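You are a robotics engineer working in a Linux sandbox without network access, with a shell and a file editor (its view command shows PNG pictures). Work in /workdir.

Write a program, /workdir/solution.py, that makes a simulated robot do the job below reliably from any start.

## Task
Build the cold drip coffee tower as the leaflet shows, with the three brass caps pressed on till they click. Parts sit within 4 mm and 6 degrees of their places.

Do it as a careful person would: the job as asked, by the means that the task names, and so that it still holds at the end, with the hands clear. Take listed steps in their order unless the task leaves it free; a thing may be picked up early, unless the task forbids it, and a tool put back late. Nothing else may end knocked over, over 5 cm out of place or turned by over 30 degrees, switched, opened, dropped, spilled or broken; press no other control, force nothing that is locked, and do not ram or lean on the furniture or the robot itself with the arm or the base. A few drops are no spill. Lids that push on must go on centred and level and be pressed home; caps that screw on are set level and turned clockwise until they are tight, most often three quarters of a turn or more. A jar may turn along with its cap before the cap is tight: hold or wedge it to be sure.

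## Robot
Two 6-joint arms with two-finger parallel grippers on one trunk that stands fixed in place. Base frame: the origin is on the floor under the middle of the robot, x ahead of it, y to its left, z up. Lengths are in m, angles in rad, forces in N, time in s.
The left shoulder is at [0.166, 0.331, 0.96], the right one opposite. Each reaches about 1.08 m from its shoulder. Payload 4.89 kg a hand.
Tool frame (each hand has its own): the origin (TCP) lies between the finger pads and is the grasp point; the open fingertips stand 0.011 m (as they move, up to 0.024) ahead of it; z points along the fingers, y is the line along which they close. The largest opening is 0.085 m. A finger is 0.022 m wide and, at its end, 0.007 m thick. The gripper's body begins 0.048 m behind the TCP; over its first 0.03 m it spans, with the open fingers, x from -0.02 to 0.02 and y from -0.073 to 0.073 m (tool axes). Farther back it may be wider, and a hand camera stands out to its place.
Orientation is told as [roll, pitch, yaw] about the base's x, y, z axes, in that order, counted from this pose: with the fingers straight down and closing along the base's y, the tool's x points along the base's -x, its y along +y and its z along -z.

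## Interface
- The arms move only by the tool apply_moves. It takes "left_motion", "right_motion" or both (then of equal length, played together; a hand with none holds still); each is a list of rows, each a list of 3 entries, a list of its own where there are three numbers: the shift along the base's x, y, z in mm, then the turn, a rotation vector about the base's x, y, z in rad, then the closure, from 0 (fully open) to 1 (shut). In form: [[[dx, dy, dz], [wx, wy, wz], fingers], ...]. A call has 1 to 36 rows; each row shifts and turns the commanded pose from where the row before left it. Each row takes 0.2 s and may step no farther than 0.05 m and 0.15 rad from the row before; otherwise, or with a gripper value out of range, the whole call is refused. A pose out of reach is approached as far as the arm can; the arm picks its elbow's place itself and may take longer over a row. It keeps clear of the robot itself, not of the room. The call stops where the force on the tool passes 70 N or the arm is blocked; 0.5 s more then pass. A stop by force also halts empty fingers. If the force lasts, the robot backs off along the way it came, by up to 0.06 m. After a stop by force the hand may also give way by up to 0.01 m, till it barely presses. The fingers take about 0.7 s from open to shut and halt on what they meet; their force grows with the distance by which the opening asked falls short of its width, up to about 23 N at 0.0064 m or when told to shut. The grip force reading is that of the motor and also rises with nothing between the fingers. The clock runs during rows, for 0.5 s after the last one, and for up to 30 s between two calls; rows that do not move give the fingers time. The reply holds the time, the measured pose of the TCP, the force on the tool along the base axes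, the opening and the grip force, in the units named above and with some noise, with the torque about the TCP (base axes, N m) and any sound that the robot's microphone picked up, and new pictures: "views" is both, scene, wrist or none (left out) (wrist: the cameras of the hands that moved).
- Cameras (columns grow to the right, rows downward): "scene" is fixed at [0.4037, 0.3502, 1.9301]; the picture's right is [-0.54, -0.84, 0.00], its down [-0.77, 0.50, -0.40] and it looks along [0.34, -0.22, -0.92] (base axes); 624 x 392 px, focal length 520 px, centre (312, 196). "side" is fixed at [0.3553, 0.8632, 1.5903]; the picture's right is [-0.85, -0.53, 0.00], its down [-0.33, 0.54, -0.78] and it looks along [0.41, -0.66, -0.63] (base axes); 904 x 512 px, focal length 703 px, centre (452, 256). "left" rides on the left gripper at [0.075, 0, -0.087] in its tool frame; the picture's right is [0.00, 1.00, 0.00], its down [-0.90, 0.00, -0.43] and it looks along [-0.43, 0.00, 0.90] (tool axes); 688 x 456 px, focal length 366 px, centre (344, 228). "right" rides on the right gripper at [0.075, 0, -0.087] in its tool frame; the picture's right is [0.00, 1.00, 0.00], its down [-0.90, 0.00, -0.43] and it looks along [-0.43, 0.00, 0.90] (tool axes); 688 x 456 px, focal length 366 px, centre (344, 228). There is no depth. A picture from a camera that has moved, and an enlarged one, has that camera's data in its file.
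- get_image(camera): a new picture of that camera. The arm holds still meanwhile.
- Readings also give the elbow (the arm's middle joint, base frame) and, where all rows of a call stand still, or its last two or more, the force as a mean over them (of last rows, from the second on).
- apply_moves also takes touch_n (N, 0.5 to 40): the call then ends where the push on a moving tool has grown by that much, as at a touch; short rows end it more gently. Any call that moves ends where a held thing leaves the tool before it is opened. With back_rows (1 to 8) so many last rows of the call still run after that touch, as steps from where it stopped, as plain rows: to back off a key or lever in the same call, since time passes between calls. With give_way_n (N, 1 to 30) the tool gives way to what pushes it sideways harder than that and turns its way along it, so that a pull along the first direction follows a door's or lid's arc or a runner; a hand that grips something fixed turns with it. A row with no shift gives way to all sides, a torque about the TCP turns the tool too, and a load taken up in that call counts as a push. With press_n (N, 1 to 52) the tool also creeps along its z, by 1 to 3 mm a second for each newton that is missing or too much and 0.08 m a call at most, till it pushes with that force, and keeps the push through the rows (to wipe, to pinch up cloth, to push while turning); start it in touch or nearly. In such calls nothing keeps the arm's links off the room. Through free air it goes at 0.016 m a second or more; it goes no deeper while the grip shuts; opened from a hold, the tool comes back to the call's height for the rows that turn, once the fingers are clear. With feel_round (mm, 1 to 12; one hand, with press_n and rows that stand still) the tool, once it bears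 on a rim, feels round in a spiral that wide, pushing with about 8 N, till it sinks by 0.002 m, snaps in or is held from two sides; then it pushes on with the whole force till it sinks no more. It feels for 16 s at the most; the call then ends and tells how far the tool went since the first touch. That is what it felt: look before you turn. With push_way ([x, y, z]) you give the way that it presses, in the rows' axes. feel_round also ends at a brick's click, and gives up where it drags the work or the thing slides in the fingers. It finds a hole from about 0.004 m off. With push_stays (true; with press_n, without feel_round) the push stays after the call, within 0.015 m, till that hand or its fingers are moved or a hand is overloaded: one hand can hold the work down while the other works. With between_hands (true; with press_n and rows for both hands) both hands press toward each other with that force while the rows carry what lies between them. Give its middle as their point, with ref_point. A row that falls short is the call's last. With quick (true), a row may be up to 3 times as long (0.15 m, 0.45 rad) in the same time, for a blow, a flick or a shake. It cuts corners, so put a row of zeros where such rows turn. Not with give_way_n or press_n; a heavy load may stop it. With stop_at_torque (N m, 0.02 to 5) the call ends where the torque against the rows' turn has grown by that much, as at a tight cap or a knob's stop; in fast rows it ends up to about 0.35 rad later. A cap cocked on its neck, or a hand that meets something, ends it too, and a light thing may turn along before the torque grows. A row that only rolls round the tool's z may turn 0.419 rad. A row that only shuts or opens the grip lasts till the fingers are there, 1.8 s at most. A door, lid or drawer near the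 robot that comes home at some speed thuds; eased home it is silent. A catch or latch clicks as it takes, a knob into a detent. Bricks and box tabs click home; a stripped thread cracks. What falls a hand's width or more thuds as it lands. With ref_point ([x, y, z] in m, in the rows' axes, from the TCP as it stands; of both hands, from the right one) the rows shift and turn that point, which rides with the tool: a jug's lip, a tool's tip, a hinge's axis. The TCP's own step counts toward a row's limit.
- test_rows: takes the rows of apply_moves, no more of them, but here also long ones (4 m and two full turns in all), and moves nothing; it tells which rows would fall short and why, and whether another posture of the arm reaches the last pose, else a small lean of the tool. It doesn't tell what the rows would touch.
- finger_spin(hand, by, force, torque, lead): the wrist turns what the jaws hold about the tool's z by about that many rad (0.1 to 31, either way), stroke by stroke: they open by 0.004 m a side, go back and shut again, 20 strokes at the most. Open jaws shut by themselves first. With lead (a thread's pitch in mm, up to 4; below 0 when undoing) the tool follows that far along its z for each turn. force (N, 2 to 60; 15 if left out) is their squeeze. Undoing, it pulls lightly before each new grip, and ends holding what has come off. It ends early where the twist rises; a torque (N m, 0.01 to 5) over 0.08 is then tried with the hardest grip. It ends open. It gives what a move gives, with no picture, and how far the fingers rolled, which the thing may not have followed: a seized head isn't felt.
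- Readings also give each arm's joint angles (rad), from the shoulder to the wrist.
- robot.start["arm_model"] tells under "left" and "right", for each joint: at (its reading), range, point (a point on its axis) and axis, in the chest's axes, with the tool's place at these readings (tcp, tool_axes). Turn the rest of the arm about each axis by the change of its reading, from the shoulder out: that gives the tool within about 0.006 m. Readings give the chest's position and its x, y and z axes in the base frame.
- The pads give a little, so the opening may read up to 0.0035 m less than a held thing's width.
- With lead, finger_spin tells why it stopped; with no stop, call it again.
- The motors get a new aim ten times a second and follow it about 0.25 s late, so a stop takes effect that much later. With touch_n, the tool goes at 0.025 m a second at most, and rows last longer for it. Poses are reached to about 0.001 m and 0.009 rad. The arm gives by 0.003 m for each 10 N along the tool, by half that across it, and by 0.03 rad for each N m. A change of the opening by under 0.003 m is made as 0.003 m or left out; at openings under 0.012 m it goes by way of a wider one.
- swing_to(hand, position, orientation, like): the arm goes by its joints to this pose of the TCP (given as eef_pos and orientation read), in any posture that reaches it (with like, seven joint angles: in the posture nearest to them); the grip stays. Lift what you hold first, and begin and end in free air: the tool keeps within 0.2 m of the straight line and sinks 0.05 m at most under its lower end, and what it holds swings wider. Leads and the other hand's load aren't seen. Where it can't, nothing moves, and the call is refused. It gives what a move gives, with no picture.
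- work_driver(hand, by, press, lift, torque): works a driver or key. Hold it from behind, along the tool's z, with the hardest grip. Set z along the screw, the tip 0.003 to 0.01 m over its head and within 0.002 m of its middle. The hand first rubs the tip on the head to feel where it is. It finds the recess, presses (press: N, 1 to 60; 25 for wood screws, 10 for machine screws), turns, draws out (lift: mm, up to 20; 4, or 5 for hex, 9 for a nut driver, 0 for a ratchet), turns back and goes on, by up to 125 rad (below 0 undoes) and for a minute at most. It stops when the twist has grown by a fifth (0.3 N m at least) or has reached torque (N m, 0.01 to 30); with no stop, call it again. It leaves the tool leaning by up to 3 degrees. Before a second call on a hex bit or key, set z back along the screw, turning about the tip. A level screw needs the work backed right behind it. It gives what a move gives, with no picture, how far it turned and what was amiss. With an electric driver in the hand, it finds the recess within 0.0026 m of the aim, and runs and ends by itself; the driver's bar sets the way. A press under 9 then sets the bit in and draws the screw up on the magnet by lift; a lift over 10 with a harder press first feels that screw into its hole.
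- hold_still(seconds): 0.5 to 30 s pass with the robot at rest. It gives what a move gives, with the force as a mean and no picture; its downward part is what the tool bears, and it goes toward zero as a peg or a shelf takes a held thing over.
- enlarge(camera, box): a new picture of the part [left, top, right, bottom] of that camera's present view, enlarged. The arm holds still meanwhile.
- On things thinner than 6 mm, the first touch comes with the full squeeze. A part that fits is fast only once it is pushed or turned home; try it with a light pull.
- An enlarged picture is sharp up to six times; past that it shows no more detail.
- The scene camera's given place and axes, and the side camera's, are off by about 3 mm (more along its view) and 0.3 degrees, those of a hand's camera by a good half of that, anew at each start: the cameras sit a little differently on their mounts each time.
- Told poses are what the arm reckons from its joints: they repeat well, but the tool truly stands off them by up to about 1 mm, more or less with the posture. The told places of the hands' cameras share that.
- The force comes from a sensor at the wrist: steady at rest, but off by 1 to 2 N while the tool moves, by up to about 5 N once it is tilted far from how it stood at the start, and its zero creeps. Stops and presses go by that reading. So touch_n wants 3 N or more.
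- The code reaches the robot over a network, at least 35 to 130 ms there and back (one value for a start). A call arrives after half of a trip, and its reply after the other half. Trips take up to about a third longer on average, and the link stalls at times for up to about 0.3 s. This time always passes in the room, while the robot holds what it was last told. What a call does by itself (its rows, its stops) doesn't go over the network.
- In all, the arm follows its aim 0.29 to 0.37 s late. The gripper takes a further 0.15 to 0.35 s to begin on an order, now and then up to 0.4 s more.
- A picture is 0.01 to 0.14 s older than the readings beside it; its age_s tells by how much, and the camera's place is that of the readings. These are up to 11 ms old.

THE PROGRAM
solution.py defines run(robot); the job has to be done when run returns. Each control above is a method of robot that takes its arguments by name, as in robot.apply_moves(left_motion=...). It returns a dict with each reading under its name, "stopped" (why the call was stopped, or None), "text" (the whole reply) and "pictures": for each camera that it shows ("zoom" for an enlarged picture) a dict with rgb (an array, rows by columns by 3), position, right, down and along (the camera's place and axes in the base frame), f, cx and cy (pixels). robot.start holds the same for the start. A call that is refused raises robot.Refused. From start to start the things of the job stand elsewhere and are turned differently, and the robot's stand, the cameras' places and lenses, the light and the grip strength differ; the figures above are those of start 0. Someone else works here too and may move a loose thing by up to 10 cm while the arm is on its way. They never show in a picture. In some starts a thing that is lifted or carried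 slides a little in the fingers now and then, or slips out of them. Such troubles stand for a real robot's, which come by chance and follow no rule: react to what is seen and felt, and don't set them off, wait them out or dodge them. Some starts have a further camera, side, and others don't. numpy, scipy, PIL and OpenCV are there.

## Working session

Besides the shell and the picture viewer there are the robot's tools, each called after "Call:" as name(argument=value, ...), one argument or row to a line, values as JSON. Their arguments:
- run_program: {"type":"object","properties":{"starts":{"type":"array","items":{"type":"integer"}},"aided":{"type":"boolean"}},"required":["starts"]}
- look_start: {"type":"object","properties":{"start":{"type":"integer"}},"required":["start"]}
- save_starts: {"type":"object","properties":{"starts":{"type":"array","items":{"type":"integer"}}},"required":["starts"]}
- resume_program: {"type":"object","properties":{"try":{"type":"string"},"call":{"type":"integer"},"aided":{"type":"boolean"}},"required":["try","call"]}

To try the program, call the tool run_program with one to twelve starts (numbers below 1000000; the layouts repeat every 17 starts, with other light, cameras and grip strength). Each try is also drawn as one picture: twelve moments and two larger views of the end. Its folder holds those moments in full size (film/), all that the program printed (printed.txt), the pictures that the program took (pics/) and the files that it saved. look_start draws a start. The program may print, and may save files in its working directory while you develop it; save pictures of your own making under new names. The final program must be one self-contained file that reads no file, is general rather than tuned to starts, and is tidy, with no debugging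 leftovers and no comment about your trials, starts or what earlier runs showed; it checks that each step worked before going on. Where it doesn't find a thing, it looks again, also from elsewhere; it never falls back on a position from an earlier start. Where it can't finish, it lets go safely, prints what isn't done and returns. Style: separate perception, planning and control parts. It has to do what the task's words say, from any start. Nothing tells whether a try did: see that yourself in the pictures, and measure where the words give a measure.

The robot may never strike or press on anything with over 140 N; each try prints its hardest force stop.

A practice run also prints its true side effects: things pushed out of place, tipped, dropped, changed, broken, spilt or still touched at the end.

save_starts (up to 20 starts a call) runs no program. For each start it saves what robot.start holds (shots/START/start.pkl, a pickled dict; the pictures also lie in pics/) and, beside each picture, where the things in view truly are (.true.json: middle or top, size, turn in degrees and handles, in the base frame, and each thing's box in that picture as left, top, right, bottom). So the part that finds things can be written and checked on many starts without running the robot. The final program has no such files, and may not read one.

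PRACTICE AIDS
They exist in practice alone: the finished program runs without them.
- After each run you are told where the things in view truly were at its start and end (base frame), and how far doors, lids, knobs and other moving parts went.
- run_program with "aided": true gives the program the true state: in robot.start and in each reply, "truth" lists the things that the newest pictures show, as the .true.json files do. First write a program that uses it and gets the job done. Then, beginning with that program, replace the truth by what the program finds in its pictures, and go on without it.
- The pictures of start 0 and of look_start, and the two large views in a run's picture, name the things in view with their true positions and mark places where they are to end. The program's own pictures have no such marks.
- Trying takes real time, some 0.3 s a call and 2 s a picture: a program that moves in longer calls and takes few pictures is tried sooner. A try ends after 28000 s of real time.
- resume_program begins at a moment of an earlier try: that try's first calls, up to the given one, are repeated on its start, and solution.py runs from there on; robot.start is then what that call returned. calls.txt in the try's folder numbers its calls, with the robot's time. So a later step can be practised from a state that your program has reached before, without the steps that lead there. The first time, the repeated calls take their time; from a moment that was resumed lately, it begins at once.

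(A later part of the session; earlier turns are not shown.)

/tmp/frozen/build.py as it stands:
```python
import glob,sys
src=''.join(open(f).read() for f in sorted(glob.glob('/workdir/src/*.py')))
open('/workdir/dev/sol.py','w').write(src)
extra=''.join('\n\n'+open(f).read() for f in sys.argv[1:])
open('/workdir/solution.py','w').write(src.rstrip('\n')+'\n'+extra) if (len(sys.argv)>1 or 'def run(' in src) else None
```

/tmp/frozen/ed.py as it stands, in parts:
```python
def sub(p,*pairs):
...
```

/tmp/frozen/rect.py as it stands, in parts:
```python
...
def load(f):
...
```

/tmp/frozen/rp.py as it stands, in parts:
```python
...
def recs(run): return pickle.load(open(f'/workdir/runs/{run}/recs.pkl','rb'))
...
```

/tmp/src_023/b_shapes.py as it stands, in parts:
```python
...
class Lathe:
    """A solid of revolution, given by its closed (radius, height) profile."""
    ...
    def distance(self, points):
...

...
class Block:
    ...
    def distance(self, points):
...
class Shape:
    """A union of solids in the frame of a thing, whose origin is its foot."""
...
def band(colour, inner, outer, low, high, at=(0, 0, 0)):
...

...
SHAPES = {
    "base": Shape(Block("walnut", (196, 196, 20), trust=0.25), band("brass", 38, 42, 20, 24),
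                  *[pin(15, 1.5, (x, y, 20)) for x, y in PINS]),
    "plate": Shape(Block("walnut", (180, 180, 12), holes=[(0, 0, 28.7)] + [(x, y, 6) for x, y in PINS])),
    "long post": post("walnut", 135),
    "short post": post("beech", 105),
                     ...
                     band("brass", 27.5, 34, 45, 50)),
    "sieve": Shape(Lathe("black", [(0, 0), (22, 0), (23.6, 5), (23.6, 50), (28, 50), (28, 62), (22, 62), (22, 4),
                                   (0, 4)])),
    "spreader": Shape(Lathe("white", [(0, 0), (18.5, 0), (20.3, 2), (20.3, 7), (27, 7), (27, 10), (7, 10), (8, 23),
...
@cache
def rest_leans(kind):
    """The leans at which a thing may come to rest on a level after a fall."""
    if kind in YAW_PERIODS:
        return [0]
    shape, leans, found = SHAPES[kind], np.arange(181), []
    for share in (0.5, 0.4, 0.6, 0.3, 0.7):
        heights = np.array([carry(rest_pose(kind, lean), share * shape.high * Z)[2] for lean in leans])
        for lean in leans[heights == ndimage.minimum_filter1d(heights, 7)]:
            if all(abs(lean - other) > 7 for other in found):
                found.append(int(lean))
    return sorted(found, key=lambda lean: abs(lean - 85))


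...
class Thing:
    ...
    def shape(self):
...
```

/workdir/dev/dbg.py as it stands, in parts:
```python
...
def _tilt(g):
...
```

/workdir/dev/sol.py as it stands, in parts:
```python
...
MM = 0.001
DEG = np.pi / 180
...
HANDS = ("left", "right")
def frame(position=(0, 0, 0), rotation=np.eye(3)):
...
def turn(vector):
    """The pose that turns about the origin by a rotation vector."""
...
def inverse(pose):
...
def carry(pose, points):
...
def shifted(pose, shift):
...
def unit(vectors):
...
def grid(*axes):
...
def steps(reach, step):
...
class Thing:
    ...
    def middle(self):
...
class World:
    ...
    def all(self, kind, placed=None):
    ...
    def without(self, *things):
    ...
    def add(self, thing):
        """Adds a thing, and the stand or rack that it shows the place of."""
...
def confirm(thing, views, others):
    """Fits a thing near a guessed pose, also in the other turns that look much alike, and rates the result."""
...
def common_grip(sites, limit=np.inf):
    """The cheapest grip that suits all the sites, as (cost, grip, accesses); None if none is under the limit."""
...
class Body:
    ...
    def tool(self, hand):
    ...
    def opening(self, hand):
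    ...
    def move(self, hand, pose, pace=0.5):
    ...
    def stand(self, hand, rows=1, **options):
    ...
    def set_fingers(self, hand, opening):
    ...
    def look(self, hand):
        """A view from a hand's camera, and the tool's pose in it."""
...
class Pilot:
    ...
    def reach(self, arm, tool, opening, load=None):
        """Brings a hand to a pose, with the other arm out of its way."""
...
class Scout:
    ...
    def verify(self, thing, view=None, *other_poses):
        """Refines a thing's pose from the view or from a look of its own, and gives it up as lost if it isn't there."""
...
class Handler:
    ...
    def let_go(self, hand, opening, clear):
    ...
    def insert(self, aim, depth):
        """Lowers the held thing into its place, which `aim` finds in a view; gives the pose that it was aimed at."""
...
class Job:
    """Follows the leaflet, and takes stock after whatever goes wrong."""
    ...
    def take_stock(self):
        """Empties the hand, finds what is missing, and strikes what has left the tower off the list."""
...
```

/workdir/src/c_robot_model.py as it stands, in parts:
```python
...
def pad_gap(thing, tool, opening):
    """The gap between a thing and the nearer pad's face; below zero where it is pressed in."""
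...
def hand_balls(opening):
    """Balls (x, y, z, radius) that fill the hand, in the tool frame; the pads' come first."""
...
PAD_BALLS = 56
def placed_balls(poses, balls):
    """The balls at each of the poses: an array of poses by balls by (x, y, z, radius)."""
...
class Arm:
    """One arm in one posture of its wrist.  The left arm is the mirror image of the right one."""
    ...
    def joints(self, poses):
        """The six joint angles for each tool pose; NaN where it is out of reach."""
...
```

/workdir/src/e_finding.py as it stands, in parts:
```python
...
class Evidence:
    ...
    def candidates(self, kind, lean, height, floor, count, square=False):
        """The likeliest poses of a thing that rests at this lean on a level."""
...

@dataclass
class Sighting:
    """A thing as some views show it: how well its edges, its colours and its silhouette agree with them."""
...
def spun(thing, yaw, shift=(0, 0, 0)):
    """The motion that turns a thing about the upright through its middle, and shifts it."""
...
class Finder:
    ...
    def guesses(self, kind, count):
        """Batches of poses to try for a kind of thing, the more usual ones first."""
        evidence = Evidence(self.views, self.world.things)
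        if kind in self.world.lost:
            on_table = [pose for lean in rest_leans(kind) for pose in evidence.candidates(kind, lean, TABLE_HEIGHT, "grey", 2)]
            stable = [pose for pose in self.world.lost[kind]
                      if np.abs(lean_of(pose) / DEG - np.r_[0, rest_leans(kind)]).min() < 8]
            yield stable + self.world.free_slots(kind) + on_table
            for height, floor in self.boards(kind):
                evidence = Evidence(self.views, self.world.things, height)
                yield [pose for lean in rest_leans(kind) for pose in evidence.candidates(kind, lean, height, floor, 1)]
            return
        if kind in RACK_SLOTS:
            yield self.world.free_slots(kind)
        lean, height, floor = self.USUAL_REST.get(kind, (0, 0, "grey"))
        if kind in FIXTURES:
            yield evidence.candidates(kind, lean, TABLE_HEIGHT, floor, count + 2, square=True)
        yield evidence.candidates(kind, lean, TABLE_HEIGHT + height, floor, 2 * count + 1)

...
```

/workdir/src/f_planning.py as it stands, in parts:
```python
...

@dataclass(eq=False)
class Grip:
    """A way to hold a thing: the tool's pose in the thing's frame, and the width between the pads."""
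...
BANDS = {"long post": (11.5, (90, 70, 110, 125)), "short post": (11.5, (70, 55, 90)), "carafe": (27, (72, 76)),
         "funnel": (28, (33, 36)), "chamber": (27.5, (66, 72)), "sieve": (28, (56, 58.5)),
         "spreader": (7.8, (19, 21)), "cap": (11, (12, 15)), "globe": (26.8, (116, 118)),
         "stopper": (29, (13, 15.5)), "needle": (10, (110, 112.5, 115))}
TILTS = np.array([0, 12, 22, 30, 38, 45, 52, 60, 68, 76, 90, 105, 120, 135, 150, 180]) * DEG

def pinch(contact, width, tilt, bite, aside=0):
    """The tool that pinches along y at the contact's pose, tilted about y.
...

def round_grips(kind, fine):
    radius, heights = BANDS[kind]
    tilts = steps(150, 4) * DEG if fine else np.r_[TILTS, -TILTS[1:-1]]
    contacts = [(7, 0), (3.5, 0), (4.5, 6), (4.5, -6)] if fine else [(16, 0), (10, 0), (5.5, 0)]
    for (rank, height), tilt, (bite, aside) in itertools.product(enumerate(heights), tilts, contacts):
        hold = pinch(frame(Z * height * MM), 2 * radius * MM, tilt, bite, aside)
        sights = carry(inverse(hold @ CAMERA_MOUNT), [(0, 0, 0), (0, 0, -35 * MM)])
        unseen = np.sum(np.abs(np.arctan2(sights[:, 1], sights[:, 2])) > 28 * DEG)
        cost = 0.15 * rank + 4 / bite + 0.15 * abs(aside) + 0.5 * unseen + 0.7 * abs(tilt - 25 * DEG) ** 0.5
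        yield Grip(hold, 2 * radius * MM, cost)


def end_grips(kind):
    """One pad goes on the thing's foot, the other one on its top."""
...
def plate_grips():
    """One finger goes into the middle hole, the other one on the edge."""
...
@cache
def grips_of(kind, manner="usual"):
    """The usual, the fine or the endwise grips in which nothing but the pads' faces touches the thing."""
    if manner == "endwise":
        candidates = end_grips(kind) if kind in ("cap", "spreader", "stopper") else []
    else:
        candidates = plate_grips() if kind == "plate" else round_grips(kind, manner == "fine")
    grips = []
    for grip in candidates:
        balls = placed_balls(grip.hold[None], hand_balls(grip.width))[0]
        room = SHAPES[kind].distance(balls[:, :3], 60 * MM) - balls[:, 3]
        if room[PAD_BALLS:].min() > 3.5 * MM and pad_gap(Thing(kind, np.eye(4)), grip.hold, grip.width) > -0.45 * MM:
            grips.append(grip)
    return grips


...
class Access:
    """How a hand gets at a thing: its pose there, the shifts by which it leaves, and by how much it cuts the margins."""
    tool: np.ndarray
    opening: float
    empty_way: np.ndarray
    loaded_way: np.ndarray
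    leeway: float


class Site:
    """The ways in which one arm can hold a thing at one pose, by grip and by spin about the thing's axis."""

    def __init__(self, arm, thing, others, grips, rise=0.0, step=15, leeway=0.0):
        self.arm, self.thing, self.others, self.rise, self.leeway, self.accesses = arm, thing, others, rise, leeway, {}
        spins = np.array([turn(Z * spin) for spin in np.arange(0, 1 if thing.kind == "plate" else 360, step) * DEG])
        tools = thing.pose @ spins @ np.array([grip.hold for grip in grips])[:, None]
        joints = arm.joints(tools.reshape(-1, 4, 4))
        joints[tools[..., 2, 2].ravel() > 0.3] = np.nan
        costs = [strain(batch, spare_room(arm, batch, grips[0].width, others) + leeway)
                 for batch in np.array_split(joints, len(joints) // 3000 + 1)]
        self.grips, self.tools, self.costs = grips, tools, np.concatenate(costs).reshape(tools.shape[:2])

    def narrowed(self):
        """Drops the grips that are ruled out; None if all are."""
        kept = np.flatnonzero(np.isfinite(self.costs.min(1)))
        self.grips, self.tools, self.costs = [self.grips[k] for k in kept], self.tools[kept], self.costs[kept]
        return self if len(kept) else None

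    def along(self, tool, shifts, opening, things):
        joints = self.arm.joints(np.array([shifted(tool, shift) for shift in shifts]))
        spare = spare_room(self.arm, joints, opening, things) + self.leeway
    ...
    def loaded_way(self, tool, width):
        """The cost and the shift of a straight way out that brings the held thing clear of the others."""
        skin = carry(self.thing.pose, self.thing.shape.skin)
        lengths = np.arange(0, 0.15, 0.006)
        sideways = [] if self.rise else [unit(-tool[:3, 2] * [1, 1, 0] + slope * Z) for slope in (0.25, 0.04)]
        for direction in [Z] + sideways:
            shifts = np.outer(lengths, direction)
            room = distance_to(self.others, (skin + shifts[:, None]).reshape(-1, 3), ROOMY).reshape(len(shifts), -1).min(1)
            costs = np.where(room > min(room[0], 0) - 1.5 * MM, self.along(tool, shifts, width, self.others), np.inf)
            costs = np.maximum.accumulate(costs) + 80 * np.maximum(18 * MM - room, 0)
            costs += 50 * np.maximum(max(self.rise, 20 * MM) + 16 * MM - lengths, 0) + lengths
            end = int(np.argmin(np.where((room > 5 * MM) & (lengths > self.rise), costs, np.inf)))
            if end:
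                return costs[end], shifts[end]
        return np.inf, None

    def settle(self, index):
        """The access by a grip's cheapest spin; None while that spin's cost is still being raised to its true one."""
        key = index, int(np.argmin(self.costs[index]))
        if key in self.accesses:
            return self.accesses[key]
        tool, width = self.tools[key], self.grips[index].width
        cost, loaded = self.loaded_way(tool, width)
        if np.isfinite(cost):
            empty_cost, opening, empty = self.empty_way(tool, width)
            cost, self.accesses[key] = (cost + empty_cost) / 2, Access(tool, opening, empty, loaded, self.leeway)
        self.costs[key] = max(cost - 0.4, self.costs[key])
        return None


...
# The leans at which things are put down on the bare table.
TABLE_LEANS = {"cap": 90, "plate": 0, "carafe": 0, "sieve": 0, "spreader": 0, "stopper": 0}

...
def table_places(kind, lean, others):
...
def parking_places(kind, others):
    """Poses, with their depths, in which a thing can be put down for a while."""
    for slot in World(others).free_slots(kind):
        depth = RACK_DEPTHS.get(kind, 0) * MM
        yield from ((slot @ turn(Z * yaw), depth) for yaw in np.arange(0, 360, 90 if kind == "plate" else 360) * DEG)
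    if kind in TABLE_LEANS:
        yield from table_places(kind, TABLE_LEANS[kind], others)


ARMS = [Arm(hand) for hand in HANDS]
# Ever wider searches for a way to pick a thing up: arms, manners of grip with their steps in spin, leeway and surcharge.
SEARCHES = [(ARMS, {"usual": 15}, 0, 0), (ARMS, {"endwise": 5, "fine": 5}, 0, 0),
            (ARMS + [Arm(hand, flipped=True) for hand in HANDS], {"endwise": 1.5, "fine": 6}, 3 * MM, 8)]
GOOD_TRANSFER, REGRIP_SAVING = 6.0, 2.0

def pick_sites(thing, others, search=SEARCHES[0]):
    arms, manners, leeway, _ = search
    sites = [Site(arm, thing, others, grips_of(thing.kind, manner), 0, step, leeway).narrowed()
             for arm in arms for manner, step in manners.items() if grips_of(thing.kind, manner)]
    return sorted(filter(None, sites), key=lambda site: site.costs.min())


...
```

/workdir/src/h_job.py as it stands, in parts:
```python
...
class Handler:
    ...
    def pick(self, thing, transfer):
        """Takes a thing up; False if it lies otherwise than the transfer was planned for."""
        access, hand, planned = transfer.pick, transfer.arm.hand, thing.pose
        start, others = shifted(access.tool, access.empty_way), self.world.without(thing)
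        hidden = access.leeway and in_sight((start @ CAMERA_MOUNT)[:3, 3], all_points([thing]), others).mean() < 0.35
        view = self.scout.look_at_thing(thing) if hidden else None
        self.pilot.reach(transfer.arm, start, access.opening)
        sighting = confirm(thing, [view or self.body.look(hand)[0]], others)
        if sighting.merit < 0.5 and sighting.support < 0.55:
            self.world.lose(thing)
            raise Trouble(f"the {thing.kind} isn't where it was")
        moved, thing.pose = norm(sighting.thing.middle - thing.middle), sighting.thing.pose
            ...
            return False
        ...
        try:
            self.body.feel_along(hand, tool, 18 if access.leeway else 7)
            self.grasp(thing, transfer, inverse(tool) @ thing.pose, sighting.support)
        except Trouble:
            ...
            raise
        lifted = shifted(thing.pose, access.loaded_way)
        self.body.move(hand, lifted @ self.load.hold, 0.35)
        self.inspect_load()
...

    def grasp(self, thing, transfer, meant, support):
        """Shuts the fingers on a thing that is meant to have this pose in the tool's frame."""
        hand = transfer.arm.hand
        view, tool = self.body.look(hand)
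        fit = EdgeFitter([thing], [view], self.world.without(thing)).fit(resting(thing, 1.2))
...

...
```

```bash
cd /workdir; python - <<'E'
import sys; sys.path.insert(0,'dev')
from rp import *
n=0
for f in sorted(glob.glob('runs/02[0-2]*/recs.pkl')):
    seen=set()
    for r in pickle.load(open(f,'rb')):
        T=r['truth']; T=T['things'] if isinstance(T,dict) else T or []
        for t in T:
            if t['tilt']>10 and t['name'] not in seen: seen.add(t['name']); n+=1; n<8 and print(f,t)
print(type(r['truth']), r['truth'] if not isinstance(r['truth'],list) else r['truth'][0])
E
ls runs/022_start5 | head -50; tail -30 runs/022_start5/printed.txt; cat runs/022_start5/calls.txt | head -8
```

```text
runs/021_start5/recs.pkl {'name': 'tower plate', 'centre': [0.963, 0.268, 0.804], 'size': [0.18, 0.18, 0.012], 'yaw': 179.0, 'tilt': 14, 'foot_top_z': [0.775, 0.833]}
<class 'list'> {'name': 'tower base', 'centre': [0.873, -0.066, 0.757], 'size': [0.196, 0.196, 0.035], 'yaw': -75.0, 'tilt': 0, 'foot_top_z': [0.74, 0.775]}
calls.txt
film
film.png
log.txt
pics
printed.txt
recs.pkl
solution.py
state016.pkl
state033.pkl
state050.pkl
state068.pkl
state084.pkl
state099.pkl
state117.pkl
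state134.pkl
state150.pkl
state167.pkl
state184.pkl
state200.pkl
state215.pkl
state230.pkl
state246.pkl
state264.pkl
state282.pkl
state301.pkl
state318.pkl
state334.pkl
state351.pkl
state372.pkl
Setback: the right hand didn't arrive (stopped in row 26 (right hand): the held thing left the tool; the commanded pose is now the measured one)
Setback: no way to get at the needle
Setback: no way to get at the needle
Setback: no way to get at the needle
Setback: no way to get at the needle
Setback: no way to get at the needle
Setback: no way to get at the needle
Setback: no way to get at the needle
Setback: no way to get at the needle
Setback: no way to get at the needle
Setback: no way to get at the needle
Setback: no way to get at the needle
Giving up: too many setbacks.  Not done: needle.
built 18 t=960
1 3.3 s apply_moves
2 3.3 s get_image
3 4.2 s apply_moves
4 5.0 s apply_moves
5 7.7 s apply_moves
6 8.5 s apply_moves
7 9.4 s apply_moves
8 11.8 s apply_moves
```

```bash
cd /workdir; cat /tmp/t50.py; echo ------; cat /tmp/t51.py; echo ------; cat /tmp/sum51.sh; echo -----; cat /tmp/t53.py; ls /tmp/drops_*; ls /tmp/*51*; cat dev/worlds.py
```

```text
"""sample drop cases along the carry routes -> /tmp/drops_N.pkl"""
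import sys,time,os; sys.path.insert(0,'/workdir/dev')
from worlds import *
def com_heights(kind,share):
    return np.array([carry(rest_pose(kind,l),share*SHAPES[kind].high*Z)[2] for l in range(181)])
COM={'carafe':.38,'funnel':.62,'long post':.45,'short post':.43,'chamber':.55,'sieve':.5,'spreader':.28,'cap':.5,'globe':.5,'stopper':.55,'needle':.78}
def settle(kind,lean):
    if kind=='plate': return 0
    h=com_heights(kind,COM[kind]); l=int(round(lean))
    while True:
        n=min((k for k in range(max(l-2,0),min(l+3,181))),key=lambda k:h[k])
        if h[n]>=h[l]: return l
        l=n
if __name__=='__main__':
  for s in map(int,sys.argv[1:]):
    rng=np.random.default_rng(s); w=world(s); built={'base':w.all('base')[0]}; cases=[]
    for st in leaflet_steps(built['base']):
        T=st.target(built); c=sorted(w.all(st.kind,False),key=lambda t:t.position[0])
        if not c: continue
        th=c[0]; O=w.without(th)
        for p in plan_transfers(th,O,T,st.depth*MM):
            arm=p.arm; J=lambda T: arm.joints(T[None])[0]
            acc=common_grip([Site(arm,Thing(th.kind,p.target),O,[p.grip],p.depth,step=5)])[2][0]
            R=Router(arm,O,p.grip.width,carry(inverse(p.grip.hold),th.shape.skin))
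            r=R.route(J(shifted(p.pick.tool,p.pick.loaded_way)),J(shifted(acc.tool,acc.loaded_way)))
            if r is not None:
                P=np.array(sum([swept(arm,a,b,.5) for a,b in zip(r,r[1:])],[])); H=R.heights(P); n=0
                for _ in range(200):
                    k=rng.integers(len(P)); pose=P[k]@inverse(p.grip.hold); xy=carry(pose,th.shape.middle)[:2]+rng.normal(0,.012+.2*H[k],2)
                    lean=settle(th.kind,np.degrees(np.arccos(rng.uniform(-1,1))) if H[k]>.06 or rng.random()<.4 or 'post' in th.kind else lean_of(pose)/DEG)
                    z=TABLE_HEIGHT
                    for b in O:
                        if b.kind in('base','plate') and np.abs(carry(inverse(b.pose),np.r_[xy,b.position[2]])[:2]).max()<.085 and b.position[2]<pose[2,3]: z=max(z,b.position[2]+b.shape.solids[0].half[2]*2)
                    q=upright(np.r_[xy,z],rng.uniform(0,6.28))@rest_pose(th.kind,lean); sk=carry(q,th.shape.skin)
                    if z>TABLE_HEIGHT:
                        low=sk[sk[:,2]<sk[:,2].min()+2*MM]*[1,1,0]+z*Z
                        if distance_to(O,low-3*MM*Z,5*MM).max()>0: continue
                    if distance_to(O,sk+.8*MM*Z,5*MM).min()<0 or xy[0]<TABLE_EDGE+.01 or xy[0]>1.1: continue
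                    cases.append(dict(s=s,step=st.name,kind=th.kind,pose=q,lean=lean,h=H[k],others=[(t.kind,t.pose) for t in O],target=T,depth=st.depth*MM)); n+=1
                    if n==3: break
            th.pose=p.target
        th.pose=T; th.placed=True; built[st.name]=th
    pickle.dump(cases,open(f'/tmp/drops_{s}.pkl','wb')); print(s,len(cases),flush=True)
------
"""rehearse recovery of sampled drops"""
import sys,time,os; sys.path.insert(0,'/workdir/dev'); sys.path.insert(0,'/tmp')
from t50 import *
def tilt(g): 
    z=g.hold[:3,2]; x=g.hold[:3,0]; return 'E' if abs(g.hold[2,1])>.9 else round(np.degrees(np.arctan2(-x[2],-z[2])))
def desc(p): return '+'.join(f'{x.arm.hand[0]}{"F"*x.arm.flipped}{tilt(x.grip)}/{x.cost:.1f}' for x in p) or 'FAIL'
def chain(c):
    th=Thing(c['kind'],c['pose']); O=[Thing(*t) for t in c['others']]; out=[]
    for _ in range(4):
        p=plan_transfers(th,O,c['target'],c['depth'])
        if p: return True,out+[desc(p)]
        r=plan_righting(th,O)
        if not r: return False,out+['NOWAY']
        lean=settle(th.kind,lean_of(r.target)/DEG); out.append(f'R{desc([r])}>{lean_of(r.target)/DEG:.0f}>{lean}')
        z=r.target[:3,2]; th=Thing(th.kind,upright(np.r_[carry(r.target,th.shape.middle)[:2],TABLE_HEIGHT],np.arctan2(z[1],z[0]))@rest_pose(th.kind,lean))
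    return False,out+['LOOP']
if __name__=='__main__':
  for s in map(int,sys.argv[1:]):
    for i,c in enumerate(pickle.load(open(f'/tmp/drops_{s}.pkl','rb'))):
        t=time.time(); ok,out=chain(c); m=Thing(c['kind'],c['pose']).middle
        print('OK ' if ok else 'BAD',s,i,c['kind'].replace(' ','_'),c['lean'],'%.3f %.3f %.3f'%tuple(m),'%.0fs'%(time.time()-t),*out,flush=True)
------
cat "$@" | grep -E '^(OK|BAD)' | awk '{n[$4" "$5]++; N++; if($1=="BAD") {b[$4" "$5]++; B++}; if($0~/LOOP/) l[$4" "$5]++} END{for(k in n) print k": "b[k]+0"/"n[k]" loop "l[k]+0; print "ZZ total "B"/"N}' | sort | paste -sd';' | fold -w 220
-----
import sys; sys.path.insert(0,'/workdir/dev')
from rp import *
def plot(c,size=200,span=.36,txt=''):
    th=Thing(c['kind'],c['pose']); m=th.middle; im=np.full((size,size,3),200,np.uint8); S=size/span
    P=lambda p:np.round(np.c_[-(p[:,1]-m[1]),-(p[:,0]-m[0])]*S+size/2).astype(np.int32)
    for t in sorted(things(c['others']),key=lambda t:t.middle[2])+[th]:
        for s in t.shape.solids:
            h=carry(t.pose,s.hull); z=h[:,2].max()-.74; g=int(max(0,170-z*600)); hull=cv2.convexHull(P(h))
            cv2.fillConvexPoly(im,hull,(255,0,0) if t is th else (g,g,min(g+40,255))); cv2.polylines(im,[hull],True,(0,0,0))
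    cv2.putText(im,txt,(2,10),0,.35,(0,120,0)); cv2.rectangle(im,(0,0),(size,size),(255,255,255)); return im
if __name__=='__main__':
    kinds=sys.argv[1].split(','); ims=[]
    for f in sys.argv[2:]:
        for l in open(f):
            w=l.split()
            if w[0]=='BAD' and any(k in w[3] for k in kinds): ims.append(plot(pickle.load(open(f'/tmp/drops_{w[1]}.pkl','rb'))[int(w[2])],txt=' '.join(w[1:5])))
    ims=ims[:40]; ims+=[0*ims[0]]*(-len(ims)%8)
    cv2.imwrite('/tmp/o.png',np.vstack([np.hstack(ims[k:k+8]) for k in range(0,len(ims),8)])[...,::-1])
/tmp/drops_0.pkl
/tmp/drops_1.pkl
/tmp/drops_10.pkl
/tmp/drops_12.pkl
/tmp/drops_13.pkl
/tmp/drops_14.pkl
/tmp/drops_15.pkl
/tmp/drops_2.pkl
/tmp/drops_3.pkl
/tmp/drops_4.pkl
/tmp/drops_5.pkl
/tmp/drops_6.pkl
/tmp/drops_7.pkl
/tmp/drops_8.pkl
/tmp/drops_9.pkl
/tmp/sum51.sh
/tmp/t51.py
/tmp/t51a.out
/tmp/t51b.out
from data import *
EXTRA={4:[(0.778,-0.148)],6:[(1.011,-0.088)],8:[(0.817,-0.166)],12:[(0.856,-0.245)],16:[(0.811,-0.056),(0.875,-0.056)]}
def world(s):
    w=World(); w.things=[Thing(k,p) for k,p in pickle.load(open(f'/workdir/dev/world{s}.pkl','rb'))]
    for k in list(w.missing()):
        if k=='cap':
            for xy in EXTRA.get(s,[]): w.things.append(Thing('cap',upright((*xy,0.74),s*1.3)@rest_pose('cap',90)))
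        else: w.things+=[t for t in truth(s) if t.kind==k][:1]
    return w
```

```bash
cd /workdir; sh /tmp/sum51.sh /tmp/t51a.out /tmp/t51b.out; cat /tmp/t51a.out /tmp/t51b.out | awk '{t=$9+0; s+=t; if(t>m)m=t} END{print s, m, NR}'; python /tmp/t53.py cap,needle,spreader,stopper /tmp/t51a.out /tmp/t51b.out
```

```text
ZZ total 150/744;cap 0: 0/13 loop 0;cap 111: 1/17 loop 0;cap 143: 1/14 loop 0;cap 172: 0/1 loop 0;cap 90: 2/96 loop 0;carafe 0: 0/24 loop 0;carafe 101: 0/5 loop 0;carafe 180: 4/4 loop 0;carafe 90: 0/12 loop 0;chamber 0: 
0/8 loop 0;chamber 102: 1/9 loop 0;chamber 180: 3/4 loop 0;chamber 43: 0/9 loop 0;chamber 75: 1/12 loop 0;funnel 180: 3/9 loop 0;funnel 48: 16/36 loop 0;globe 70: 0/39 loop 0;long_post 0: 0/4 loop 0;long_post 90: 41/128 
loop 0;needle 180: 0/1 loop 0;needle 86: 17/35 loop 0;plate 0: 1/15 loop 0;short_post 0: 0/6 loop 0;short_post 90: 31/120 loop 0;sieve 0: 0/13 loop 0;sieve 180: 2/6 loop 0;sieve 84: 4/23 loop 0;spreader 0: 0/21 loop 0;sp
reader 145: 19/20 loop 0;spreader 180: 1/1 loop 0;stopper 0: 0/21 loop 0;stopper 180: 1/10 loop 0;stopper 90: 1/8 loop 0
4317 98 759
```

View /tmp/o.png

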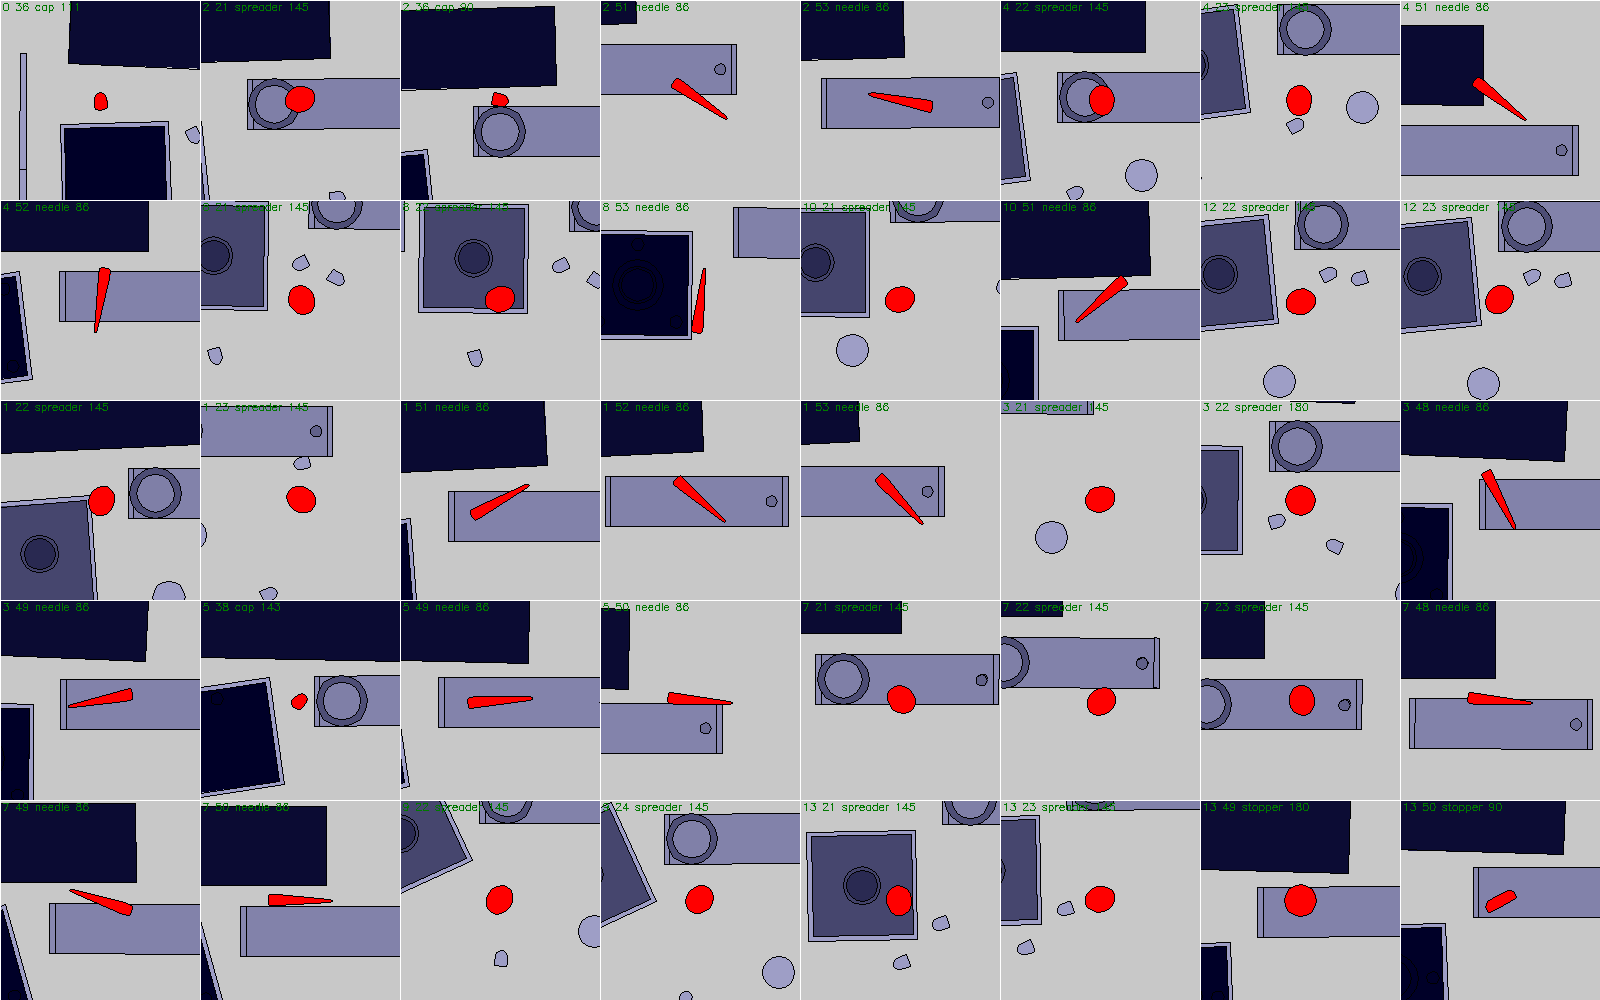

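```bash
cd /workdir; python - <<'E'
import sys; sys.path.insert(0,'dev')
from ed import sub
sub('src/b_shapes.py',
(('''@cache
def rest_leans''','''@dataclass(eq=False)
class Thing'''),
'''# The leans (degrees) at which things come to rest on a level after a fall, the likeliest first.
REST_LEANS = {"long post": (90, 0), "short post": (90, 0), "carafe": (102, 90, 0, 180), "funnel": (48, 180, 0),
              "chamber": (75, 43, 90, 102, 180, 0), "sieve": (84, 0, 180), "spreader": (0, 145, 180), "cap": (90, 0),
              "globe": (70, 79, 62, 44, 106, 116, 180, 0), "stopper": (0, 180, 90), "needle": (86,)}


'''),
('''    "sieve": Shape(Lathe("black", [(0, 0), (22, 0), (23.6, 5), (23.6, 50), (28, 50), (28, 62), (22, 62), (22, 4),
                                   (0, 4)])),''',
'''    "sieve": Shape(Lathe("steel", [(0, 0), (22, 0), (23.6, 5), (23.6, 50), (22, 50), (22, 4), (0, 4)]),
                   band("black", 22, 28, 50, 62)),'''))
sub('src/e_finding.py',
('''            on_table = [pose for lean in rest_leans(kind) for''','''            leans = REST_LEANS.get(kind, (0,))
            on_table = [pose for lean in leans for'''),
('''np.r_[0, rest_leans(kind)]''','''np.r_[0, leans]'''),
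('''for lean in rest_leans(kind) for pose in evidence.candidates(kind, lean, height''','''for lean in leans for pose in evidence.candidates(kind, lean, height'''))
sub('src/f_planning.py',
('''TILTS = np.array(''','''# Where else they may be gripped when they have fallen.
SPARE_BANDS = {"long post": [(11.5, (50, 32, 8)), (5, (153,))], "short post": [(11.5, (35, 100, 8)), (5, (123,))],
               "carafe": [(36, (28, 8))], "funnel": [(5.3, (3,))], "chamber": [(27.5, (28,)), (34, (47.5,))],
               "sieve": [(23.6, (32, 12))], "spreader": [(27, (8.5,)), (20.3, (3,))], "stopper": [(23.6, (3,))],
               "globe": [(34, (36.5,))], "needle": [(3, (80, 60, 40, 20))]}
TILTS = np.array('''),
('''120, 135, 150, 180]) * DEG''','''120, 135, 150, 165, 180]) * DEG'''),
(('''def round_grips(''','''        hold = pinch(frame(Z * height'''),
'''def round_grips(radius, heights, manner):
    tilts = steps(150, 4) * DEG if manner == "fine" else np.r_[TILTS, -TILTS[1:-1]]
    contacts = {"usual": [(16, 0), (10, 0), (5.5, 0)], "spare": [(10, 0), (5.5, 0), (3, 0)],
                "fine": [(7, 0), (3.5, 0), (4.5, 6), (4.5, -6)]}[manner]
    for (rank, height), tilt, (bite, aside) in itertools.product(enumerate(heights), tilts, contacts):
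'''),
(('''@cache
def grips_of''','''@dataclass
class Load'''),
'''def is_clean(kind, grip):
    """Whether nothing but the pads' faces touches the thing in this grip."""
    balls = placed_balls(grip.hold[None], hand_balls(grip.width))[0, PAD_BALLS:]
    room = SHAPES[kind].distance(balls[:, :3], 60 * MM) - balls[:, 3]
    return room.min() > 3.5 * MM and pad_gap(Thing(kind, np.eye(4)), grip.hold, grip.width) > -0.45 * MM


@cache
def grip_sets(kind, manner):
    """The usual, the fine, the spare or the endwise grips, in sets of about one width."""
    if manner == "endwise":
        sets = [end_grips(kind)] if kind in ("cap", "spreader", "stopper") else []
    elif manner == "spare":
        sets = [round_grips(*spare, manner) for spare in SPARE_BANDS.get(kind, [])]
    else:
        sets = [plate_grips() if kind == "plate" else round_grips(*BANDS[kind], manner)]
    return list(filter(None, ([grip for grip in grips if is_clean(kind, grip)] for grips in sets)))


'''),
('''    """How a hand gets at a thing: its pose there, the shifts by which it leaves, and by how much it cuts the margins."""
    tool: np.ndarray
''','''    """How a hand gets at a thing: its pose there, the shifts by which it leaves, and by how much it cuts the margins.

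    `meant` is the thing's pose in the tool's frame once the fingers have shut on it.
    """
    tool: np.ndarray
    meant: np.ndarray
'''),
(('''    """The ways in which one arm can hold a thing''','''        joints = arm.joints(tools.reshape'''),
'''    """The ways in which one arm can hold a thing at one pose, by grip and by spin about the thing's axis.

    With skews (degrees about the upright), also the ways in which the pads turn the thing as they shut.
    """

    def __init__(self, arm, thing, others, grips, rise=0.0, step=15, leeway=0.0, skews=(0,)):
        self.arm, self.thing, self.others, self.rise, self.leeway, self.accesses = arm, thing, others, rise, leeway, {}
        spins = np.arange(0, 1 if thing.kind == "plate" else 360, step)
        turns = grid(skews, spins) * DEG
        self.poses = np.array([spun(thing, skew) @ thing.pose @ turn(Z * spin) for skew, spin in turns])
        self.spins = turns[:, 1]
        tools = self.poses @ np.array([grip.hold for grip in grips])[:, None]
'''),
('''        self.grips, self.tools, self.costs = grips, tools, np.concatenate(costs).reshape(tools.shape[:2])''',
'''        self.grips, self.tools = grips, tools
        self.costs = np.concatenate(costs).reshape(tools.shape[:2]) + 5 * np.abs(turns[:, 0])'''),
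('''        sideways = [] if self.rise else [unit(-tool[:3, 2] * [1, 1, 0] + slope * Z) for slope in (0.25, 0.04)]
        for direction in [Z] + sideways:
''','''        back = unit(-tool[:3, 2] * [1, 1, 0] - 0.01 * X)
        sideways = [unit(carry(turn(Z * yaw * DEG), back) + slope * Z)
                    for yaw, slope in [(0, 0.25)] + [(yaw, 0.04) for yaw in (0, 40, -40, 90, -90)]]
        for direction in [Z] if self.rise else [Z] + sideways:
'''),
('''            cost, self.accesses[key] = (cost + empty_cost) / 2, Access(tool, opening, empty, loaded, self.leeway)
''','''            meant = inverse(turn(Z * self.spins[key[1]]) @ self.grips[index].hold)
            cost, self.accesses[key] = (cost + empty_cost) / 2, Access(tool, meant, opening, empty, loaded, self.leeway)
'''),
('''        self.poses = np.array([spun(thing, skew) @ thing.pose @ turn(Z * spin) for skew, spin in turns])
        self.spins = turns[:, 1]
        tools = self.poses @''','''        poses = np.array([spun(thing, skew) @ thing.pose @ turn(Z * spin) for skew, spin in turns])
        self.spins = turns[:, 1]
        tools = poses @'''),
('''TABLE_LEANS = {"cap": 90, "plate": 0, "carafe": 0, "sieve": 0, "spreader": 0, "stopper": 0}''',
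'''TABLE_LEANS = {"plate": 0, "carafe": 0, "sieve": 0, "spreader": 0, "stopper": 0, "cap": 90, "long post": 90,
               "short post": 90, "needle": 86, "funnel": 48, "chamber": 75, "globe": 70}'''),
('''    if kind in TABLE_LEANS:
        yield from table_places(kind, TABLE_LEANS[kind], others)
''','''    yield from table_places(kind, TABLE_LEANS[kind], others)
'''),
(('''SEARCHES = [(ARMS''','''GOOD_TRANSFER'''),
'''SEARCHES = [(ARMS, {"usual": 15}, 0, 0), (ARMS, {"endwise": 5, "fine": 5, "spare": 10}, 0, 0),
            (ARMS + [Arm(hand, flipped=True) for hand in HANDS], {"endwise": 1.5, "fine": 6, "spare": 6}, 3 * MM, 8)]
'''),
('''    sites = [Site(arm, thing, others, grips_of(thing.kind, manner), 0, step, leeway).narrowed()
             for arm in arms for manner, step in manners.items() if grips_of(thing.kind, manner)]
''','''    skews = (0, 12, -12, 24, -24) if leeway and thing.kind == "cap" else (0,)
    sites = [Site(arm, thing, others, grips, 0, step, leeway, skews).narrowed()
             for arm in arms for manner, step in manners.items() for grips in grip_sets(thing.kind, manner)]
'''))
sub('src/h_job.py',
('self.grasp(thing, transfer, inverse(tool) @ thing.pose, sighting.support)','self.grasp(thing, transfer, sighting.support)'),
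('''    def grasp(self, thing, transfer, meant, support):
        """Shuts the fingers on a thing that is meant to have this pose in the tool's frame."""
        hand = transfer.arm.hand
''','''    def grasp(self, thing, transfer, support):
        """Shuts the fingers on a thing whose edges have shown with this support."""
        hand, meant = transfer.arm.hand, transfer.pick.meant
'''),
('''        lifted = shifted(thing.pose, access.loaded_way)
''','''        lifted = shifted(thing.pose, access.loaded_way)
'''))
E
python dev/build.py dev/dbg.py; cat /tmp/t41.py; cat /tmp/t23.py; grep -n "plan cap\|pre c" runs/023_start28/log.txt | cut -c1-160 | tail -22
```

```text
import sys,time; sys.path.insert(0,'/workdir/dev')
from rp import *
np.set_printoptions(precision=3,suppress=True,linewidth=170)
def tilt(g): 
    z=g.hold[:3,2]; x=g.hold[:3,0]; return 'E' if abs(g.hold[2,1])>.9 else round(np.degrees(np.arctan2(-x[2],-z[2])))
def desc(p): return '+'.join(f'{x.arm.hand[0]}{"F"*x.arm.flipped}{tilt(x.grip)}/{x.cost:.1f}/lean{np.degrees(np.arccos(-x.pick.tool[2,2])):.0f}' for x in p) or 'FAIL'
for a in (Arm('right'),Arm('right',True)): print(a.poses(a.threshold[None])[0][:3], a.joints(a.poses(a.threshold[None])))
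L,T=pickle.load(open('/tmp/w11.pkl','rb')); o=things(L)
for yaw in (60,70,80,90,100,110,270):
    th=Thing('cap',upright((0.96,-0.274,0.74),yaw*DEG)@rest_pose('cap',90)); t0=time.time()
    p=plan_transfers(th,o,T,15*MM); print(yaw,desc(p),'%.1fs'%(time.time()-t0),flush=True)
    if p:
        x=p[0]; a=x.pick; J=x.arm.joints(a.tool[None]); print('   ',J,spare_room(x.arm,J,a.opening,o)/MM,a.opening,a.empty_way,a.loaded_way,x.target[:3,3], (inverse(a.tool)@th.pose@np.r_[0,0,.014,1])[:3]/MM)
        J=x.arm.joints(shifted(a.tool,a.empty_way)[None])[0]
        print('   route',Router(x.arm,o+[th],a.opening).route(x.arm.threshold,J) is not None, Router(Arm('right'),o+[th],a.opening).route(Arm('right').joints(WAITING['right'][None])[0],Arm('right').threshold) is not None)
        ld=Load(th,x.arm,x.grip,x.grip.hold,0,0); acc=plan_putting(ld,x.target,0,o)
        R=Router(x.arm,o,x.grip.width,carry(inverse(ld.hold),th.shape.skin)); c=R.route(x.arm.joints(shifted(a.tool,a.loaded_way)[None])[0],x.arm.joints(shifted(acc.tool,acc.loaded_way)[None])[0])
        print('   loaded',None if c is None else x.arm.poses(c)[:,:3,3].tolist().__repr__()[:0]+str(x.arm.poses(c)[:,:3,3].ravel()),acc.tool[:3,2])
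import sys,time; sys.path.insert(0,'/workdir/dev')
from worlds import *
def tilt(g): 
    z=g.hold[:3,2]; x=g.hold[:3,0]; return 'E' if abs(g.hold[2,1])>.9 else round(np.degrees(np.arctan2(-x[2],-z[2])))
def desc(p): return '+'.join(f'{x.arm.hand[0]}{"F"*x.arm.flipped}{tilt(x.grip)}/{x.cost:.1f}' for x in p) or 'FAIL'
for s in map(int,sys.argv[1:]):
    w=world(s); w0=[Thing(t.kind,t.pose) for t in w.things]; built={'base':w.all('base')[0]}; line=[]; t0=time.time()
    for st in leaflet_steps(built['base']):
        T=st.target(built); c=sorted(w.all(st.kind,False),key=lambda t:t.position[0])
        if not c: line.append(st.kind+' NONE'); continue
        th=c[0]; p=plan_transfers(th,w.without(th),T,st.depth*MM); d=desc(p)
        if not p or p[0].cost>6:
            i=w.things.index(th); d+=f'{th.middle[:2].round(2)}'+'>'+desc(plan_transfers(w0[i],w0[:i]+w0[i+1:],T,st.depth*MM,w.without(th)))
        if 'FAIL' in d or len(p)>1 or p[0].cost>5.5: line.append(st.name[:3]+':'+d)
        th.pose=T; th.placed=True; built[st.name]=th
    print(s,built['base'].position[:2].round(2),round(yaw_of(built['base'].pose)/DEG),'%.0fs'%(time.time()-t0),' '.join(line),flush=True)
133:      pre c0.89 left38 short post 1 d [ 0.1 -0.1  0. ] w0.0 sup 0.76 n 0 lean 0.0 
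146:      pre c0.90 left43 short post 1 d [0.1 0.1 0. ] w0.0 sup 0.78 n 0 lean 0.0 
159:      pre c0.91 left48 short post 1 d [0.  0.6 0. ] w0.0 sup 0.78 n 0 lean 0.0 
179:      pre c0.96 left54 plate 1 d [0.4 0.5 0. ] w0.0 sup 0.96 n 0 lean 0.0 
193:  plan cap [651.4 -67.9 751. ] r68/h22/6.2
194:      pre c0.97 right21 cap 1 d [ 0.1 -0.1  0. ] w1.4 sup 0.69 n 0 lean 90.0 
210:  plan cap [661.7   2.  751. ] r68/h22/4.9
211:      pre c0.97 right26 cap 1 d [ 0.4  0.2 -0. ] w0.7 sup 0.66 n 0 lean 90.0 
226:  plan cap [ 958.5 -268.7  751. ] rFE/h14/6.7+l90/h15/4.6
227:      pre c0.93 right31 cap 1 d [ 1.9  0.9 -0. ] w6.7 sup 0.65 n 0 lean 90.0 
229:  plan cap [ 960.4 -267.8  751. ] rFE/h14/6.8+l90/h15/4.6
231:      pre c0.89 right32 cap 1 d [-1.1  0.   0. ] w17.3 sup 0.58 n 0 lean 90.0 
233:  plan cap [ 959.3 -267.8  751. ] FAIL
236:  plan cap [ 959.3 -267.8  751. ] FAIL
239:  plan cap [ 959.3 -267.8  751. ] FAIL
242:  plan cap [ 959.3 -267.8  751. ] FAIL
245:  plan cap [ 959.3 -267.8  751. ] FAIL
248:  plan cap [ 959.3 -267.8  751. ] FAIL
251:  plan cap [ 959.3 -267.8  751. ] FAIL
254:  plan cap [ 959.3 -267.8  751. ] FAIL
257:  plan cap [ 959.3 -267.8  751. ] FAIL
260:  plan cap [ 959.3 -267.8  751. ] FAIL
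```

```bash
cd /workdir; cat > dev/test_skew.py <<'E'
def _test(robot):
    job=Job(robot); job.take_stock(); H=job.handler; w=job.world
    caps=sorted(w.all('cap'),key=lambda t:t.middle[0])[:2]
    for th,manner in zip(caps,('usual','endwise')):
        for skew in (12,-24,35):
            try:
                job.scout.verify(th); O=w.without(th)
                best=None
                for arm in ARMS:
                    G=[g for g in grip_sets('cap',manner)[0] if manner=='endwise' or 50<abs(_tilt(g))<100]
                    f=common_grip([Site(arm,th,O,G,0,5,0,(skew,))])
                    if f and (not best or f[0]<best[0]): best=(*f,arm)
                c,g,(a,),arm=best; hand=arm.hand
                job.pilot.reach(arm,shifted(a.tool,a.empty_way),a.opening); job.body.move(hand,a.tool,0.3); job.body.look(hand)
                job.body.set_fingers(hand,0); o1=job.body.opening(hand); job.body.stand(hand,5); job.body.look(hand)
                print(manner,skew,_tilt(g),'%.1f %.1f'%(o1/MM,job.body.opening(hand)/MM))
                th.pose=a.tool@a.meant; H.let_go(hand,a.opening,shifted(a.tool,a.empty_way))
                th.pose=confirm(th,[job.body.look(hand)[0]],O).thing.pose
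            except Trouble as t: print(t)
_run=_test
E
python dev/build.py dev/dbg.py dev/test_skew.py; (OMP_NUM_THREADS=1 python /tmp/t41.py > /tmp/t41.out 2>&1; OMP_NUM_THREADS=1 python /tmp/t23.py 0 1 2 3 4 5 6 7 8 9 10 11 12 13 14 15 16 > /tmp/t23.out 2>&1 ) &
(OMP_NUM_THREADS=1 python /tmp/t51.py 1 3 5 > /tmp/t51c.out 2>&1 &) ; sleep 1
```

```text
(no output)
```

Call:
run_program(
  starts=[3,11],
)

```text
start 3: the program ran to its end; ended at 212 s after 96 calls; force stops 0; side effects: none; picture: runs/024_start3/film.png
truly, at the start (base frame, m): tower base middle [0.853, 0.08, 0.757], turned -90.0 degrees; long post middle [0.775, 0.54, 0.831], turned -90.0 degrees; short post middle [0.775, 0.48, 0.816], turned -90.0 degrees; long post middle [0.835, 0.54, 0.831], turned -90.0 degrees; short post middle [0.835, 0.48, 0.816], turned -90.0 degrees; long post middle [0.895, 0.54, 0.831], turned -90.0 degrees; short post middle [0.895, 0.48, 0.816], turned -90.0 degrees; tower plate middle [0.75, 0.32, 0.771], turned -90.0 degrees; tower plate middle [0.96, 0.32, 0.771], turned 90.0 degrees; carafe middle [0.675, 0.089, 0.781], turned 117.0 degrees; drip funnel middle [0.95, -0.3, 0.808], turned -90.0 degrees; coffee chamber middle [0.813, -0.408, 0.78], turned 86.0 degrees; filter sieve middle [0.714, -0.11, 0.771], turned -178.0 degrees; drip spreader middle [0.714, -0.41, 0.752], turned 60.0 degrees; water globe middle [0.95, -0.115, 0.833], turned -90.0 degrees; globe stopper middle [0.683, -0.321, 0.749], turned -81.0 degrees
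truly, at the end (base frame, m): tower base middle [0.853, 0.08, 0.757], turned -90.0 degrees; long post middle [0.775, 0.54, 0.831], turned -90.0 degrees; short post middle [0.775, 0.48, 0.816], turned -90.0 degrees; long post middle [0.835, 0.54, 0.831], turned -90.0 degrees; short post middle [0.835, 0.48, 0.816], turned -90.0 degrees; long post middle [0.895, 0.54, 0.831], turned -90.0 degrees; short post middle [0.895, 0.48, 0.816], turned -90.0 degrees; tower plate middle [0.75, 0.32, 0.771], turned -90.0 degrees; tower plate middle [0.96, 0.32, 0.771], turned 90.0 degrees; carafe middle [0.675, 0.089, 0.781], turned 117.0 degrees; drip funnel middle [0.95, -0.3, 0.808], turned -90.0 degrees; coffee chamber middle [0.813, -0.408, 0.78], turned 86.0 degrees; filter sieve middle [0.714, -0.11, 0.771], turned -178.0 degrees; drip spreader middle [0.714, -0.41, 0.752], turned 60.0 degrees; water globe middle [0.95, -0.115, 0.833], turned -90.0 degrees; globe stopper middle [0.683, -0.321, 0.749], turned -81.0 degrees
usual 12 90 22.0 22.0
usual -24 90 22.0 22.0
usual 35 90 28.5 28.5
endwise 12 E 27.0 27.0
endwise -24 E 30.4 30.4
endwise 35 E 30.4 30.4
built 0 t=212

start 11: the program ran to its end; ended at 190 s after 94 calls; force stops 0; side effects: none; picture: runs/024_start11/film.png
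truly, at the start (base frame, m): tower base middle [0.835, 0.035, 0.757], turned -165.0 degrees; long post middle [0.775, 0.49, 0.831], turned -90.0 degrees; short post middle [0.775, 0.43, 0.816], turned -90.0 degrees; long post middle [0.835, 0.49, 0.831], turned -90.0 degrees; short post middle [0.835, 0.43, 0.816], turned -90.0 degrees; long post middle [0.895, 0.49, 0.831], turned -90.0 degrees; short post middle [0.895, 0.43, 0.816], turned -90.0 degrees; tower plate middle [0.75, 0.27, 0.771], turned -90.0 degrees; tower plate middle [0.96, 0.27, 0.771], turned 90.0 degrees; carafe middle [0.786, -0.152, 0.781], turned 160.0 degrees; drip funnel middle [0.95, -0.35, 0.808], turned -90.0 degrees; coffee chamber middle [0.681, -0.296, 0.78], turned -25.0 degrees; filter sieve middle [0.797, -0.319, 0.771], turned -89.0 degrees; drip spreader middle [0.848, -0.437, 0.752], turned 130.0 degrees; water globe middle [0.95, -0.165, 0.833], turned -90.0 degrees; globe stopper middle [0.713, -0.444, 0.749], turned -169.0 degrees
truly, at the end (base frame, m): tower base middle [0.835, 0.035, 0.757], turned -165.0 degrees; long post middle [0.775, 0.49, 0.831], turned -90.0 degrees; short post middle [0.775, 0.43, 0.816], turned -90.0 degrees; long post middle [0.835, 0.49, 0.831], turned -90.0 degrees; short post middle [0.835, 0.43, 0.816], turned -90.0 degrees; long post middle [0.895, 0.49, 0.831], turned -90.0 degrees; short post middle [0.895, 0.43, 0.816], turned -90.0 degrees; tower plate middle [0.75, 0.27, 0.771], turned -90.0 degrees; tower plate middle [0.96, 0.27, 0.771], turned 90.0 degrees; carafe middle [0.786, -0.152, 0.781], turned 160.0 degrees; drip funnel middle [0.95, -0.35, 0.808], turned -90.0 degrees; coffee chamber middle [0.681, -0.296, 0.78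], turned -25.0 degrees; filter sieve middle [0.797, -0.319, 0.771], turned -89.0 degrees; drip spreader middle [0.848, -0.437, 0.752], turned 130.0 degrees; water globe middle [0.95, -0.165, 0.833], turned -90.0 degrees; globe stopper middle [0.713, -0.444, 0.749], turned -169.0 degrees
usual 12 90 22.0 22.0
usual -24 90 22.0 22.0
usual 35 90 28.4 28.4
endwise 12 E 27.2 27.2
endwise -24 E 30.4 30.4
endwise 35 E 30.4 30.4
built 0 t=190
```

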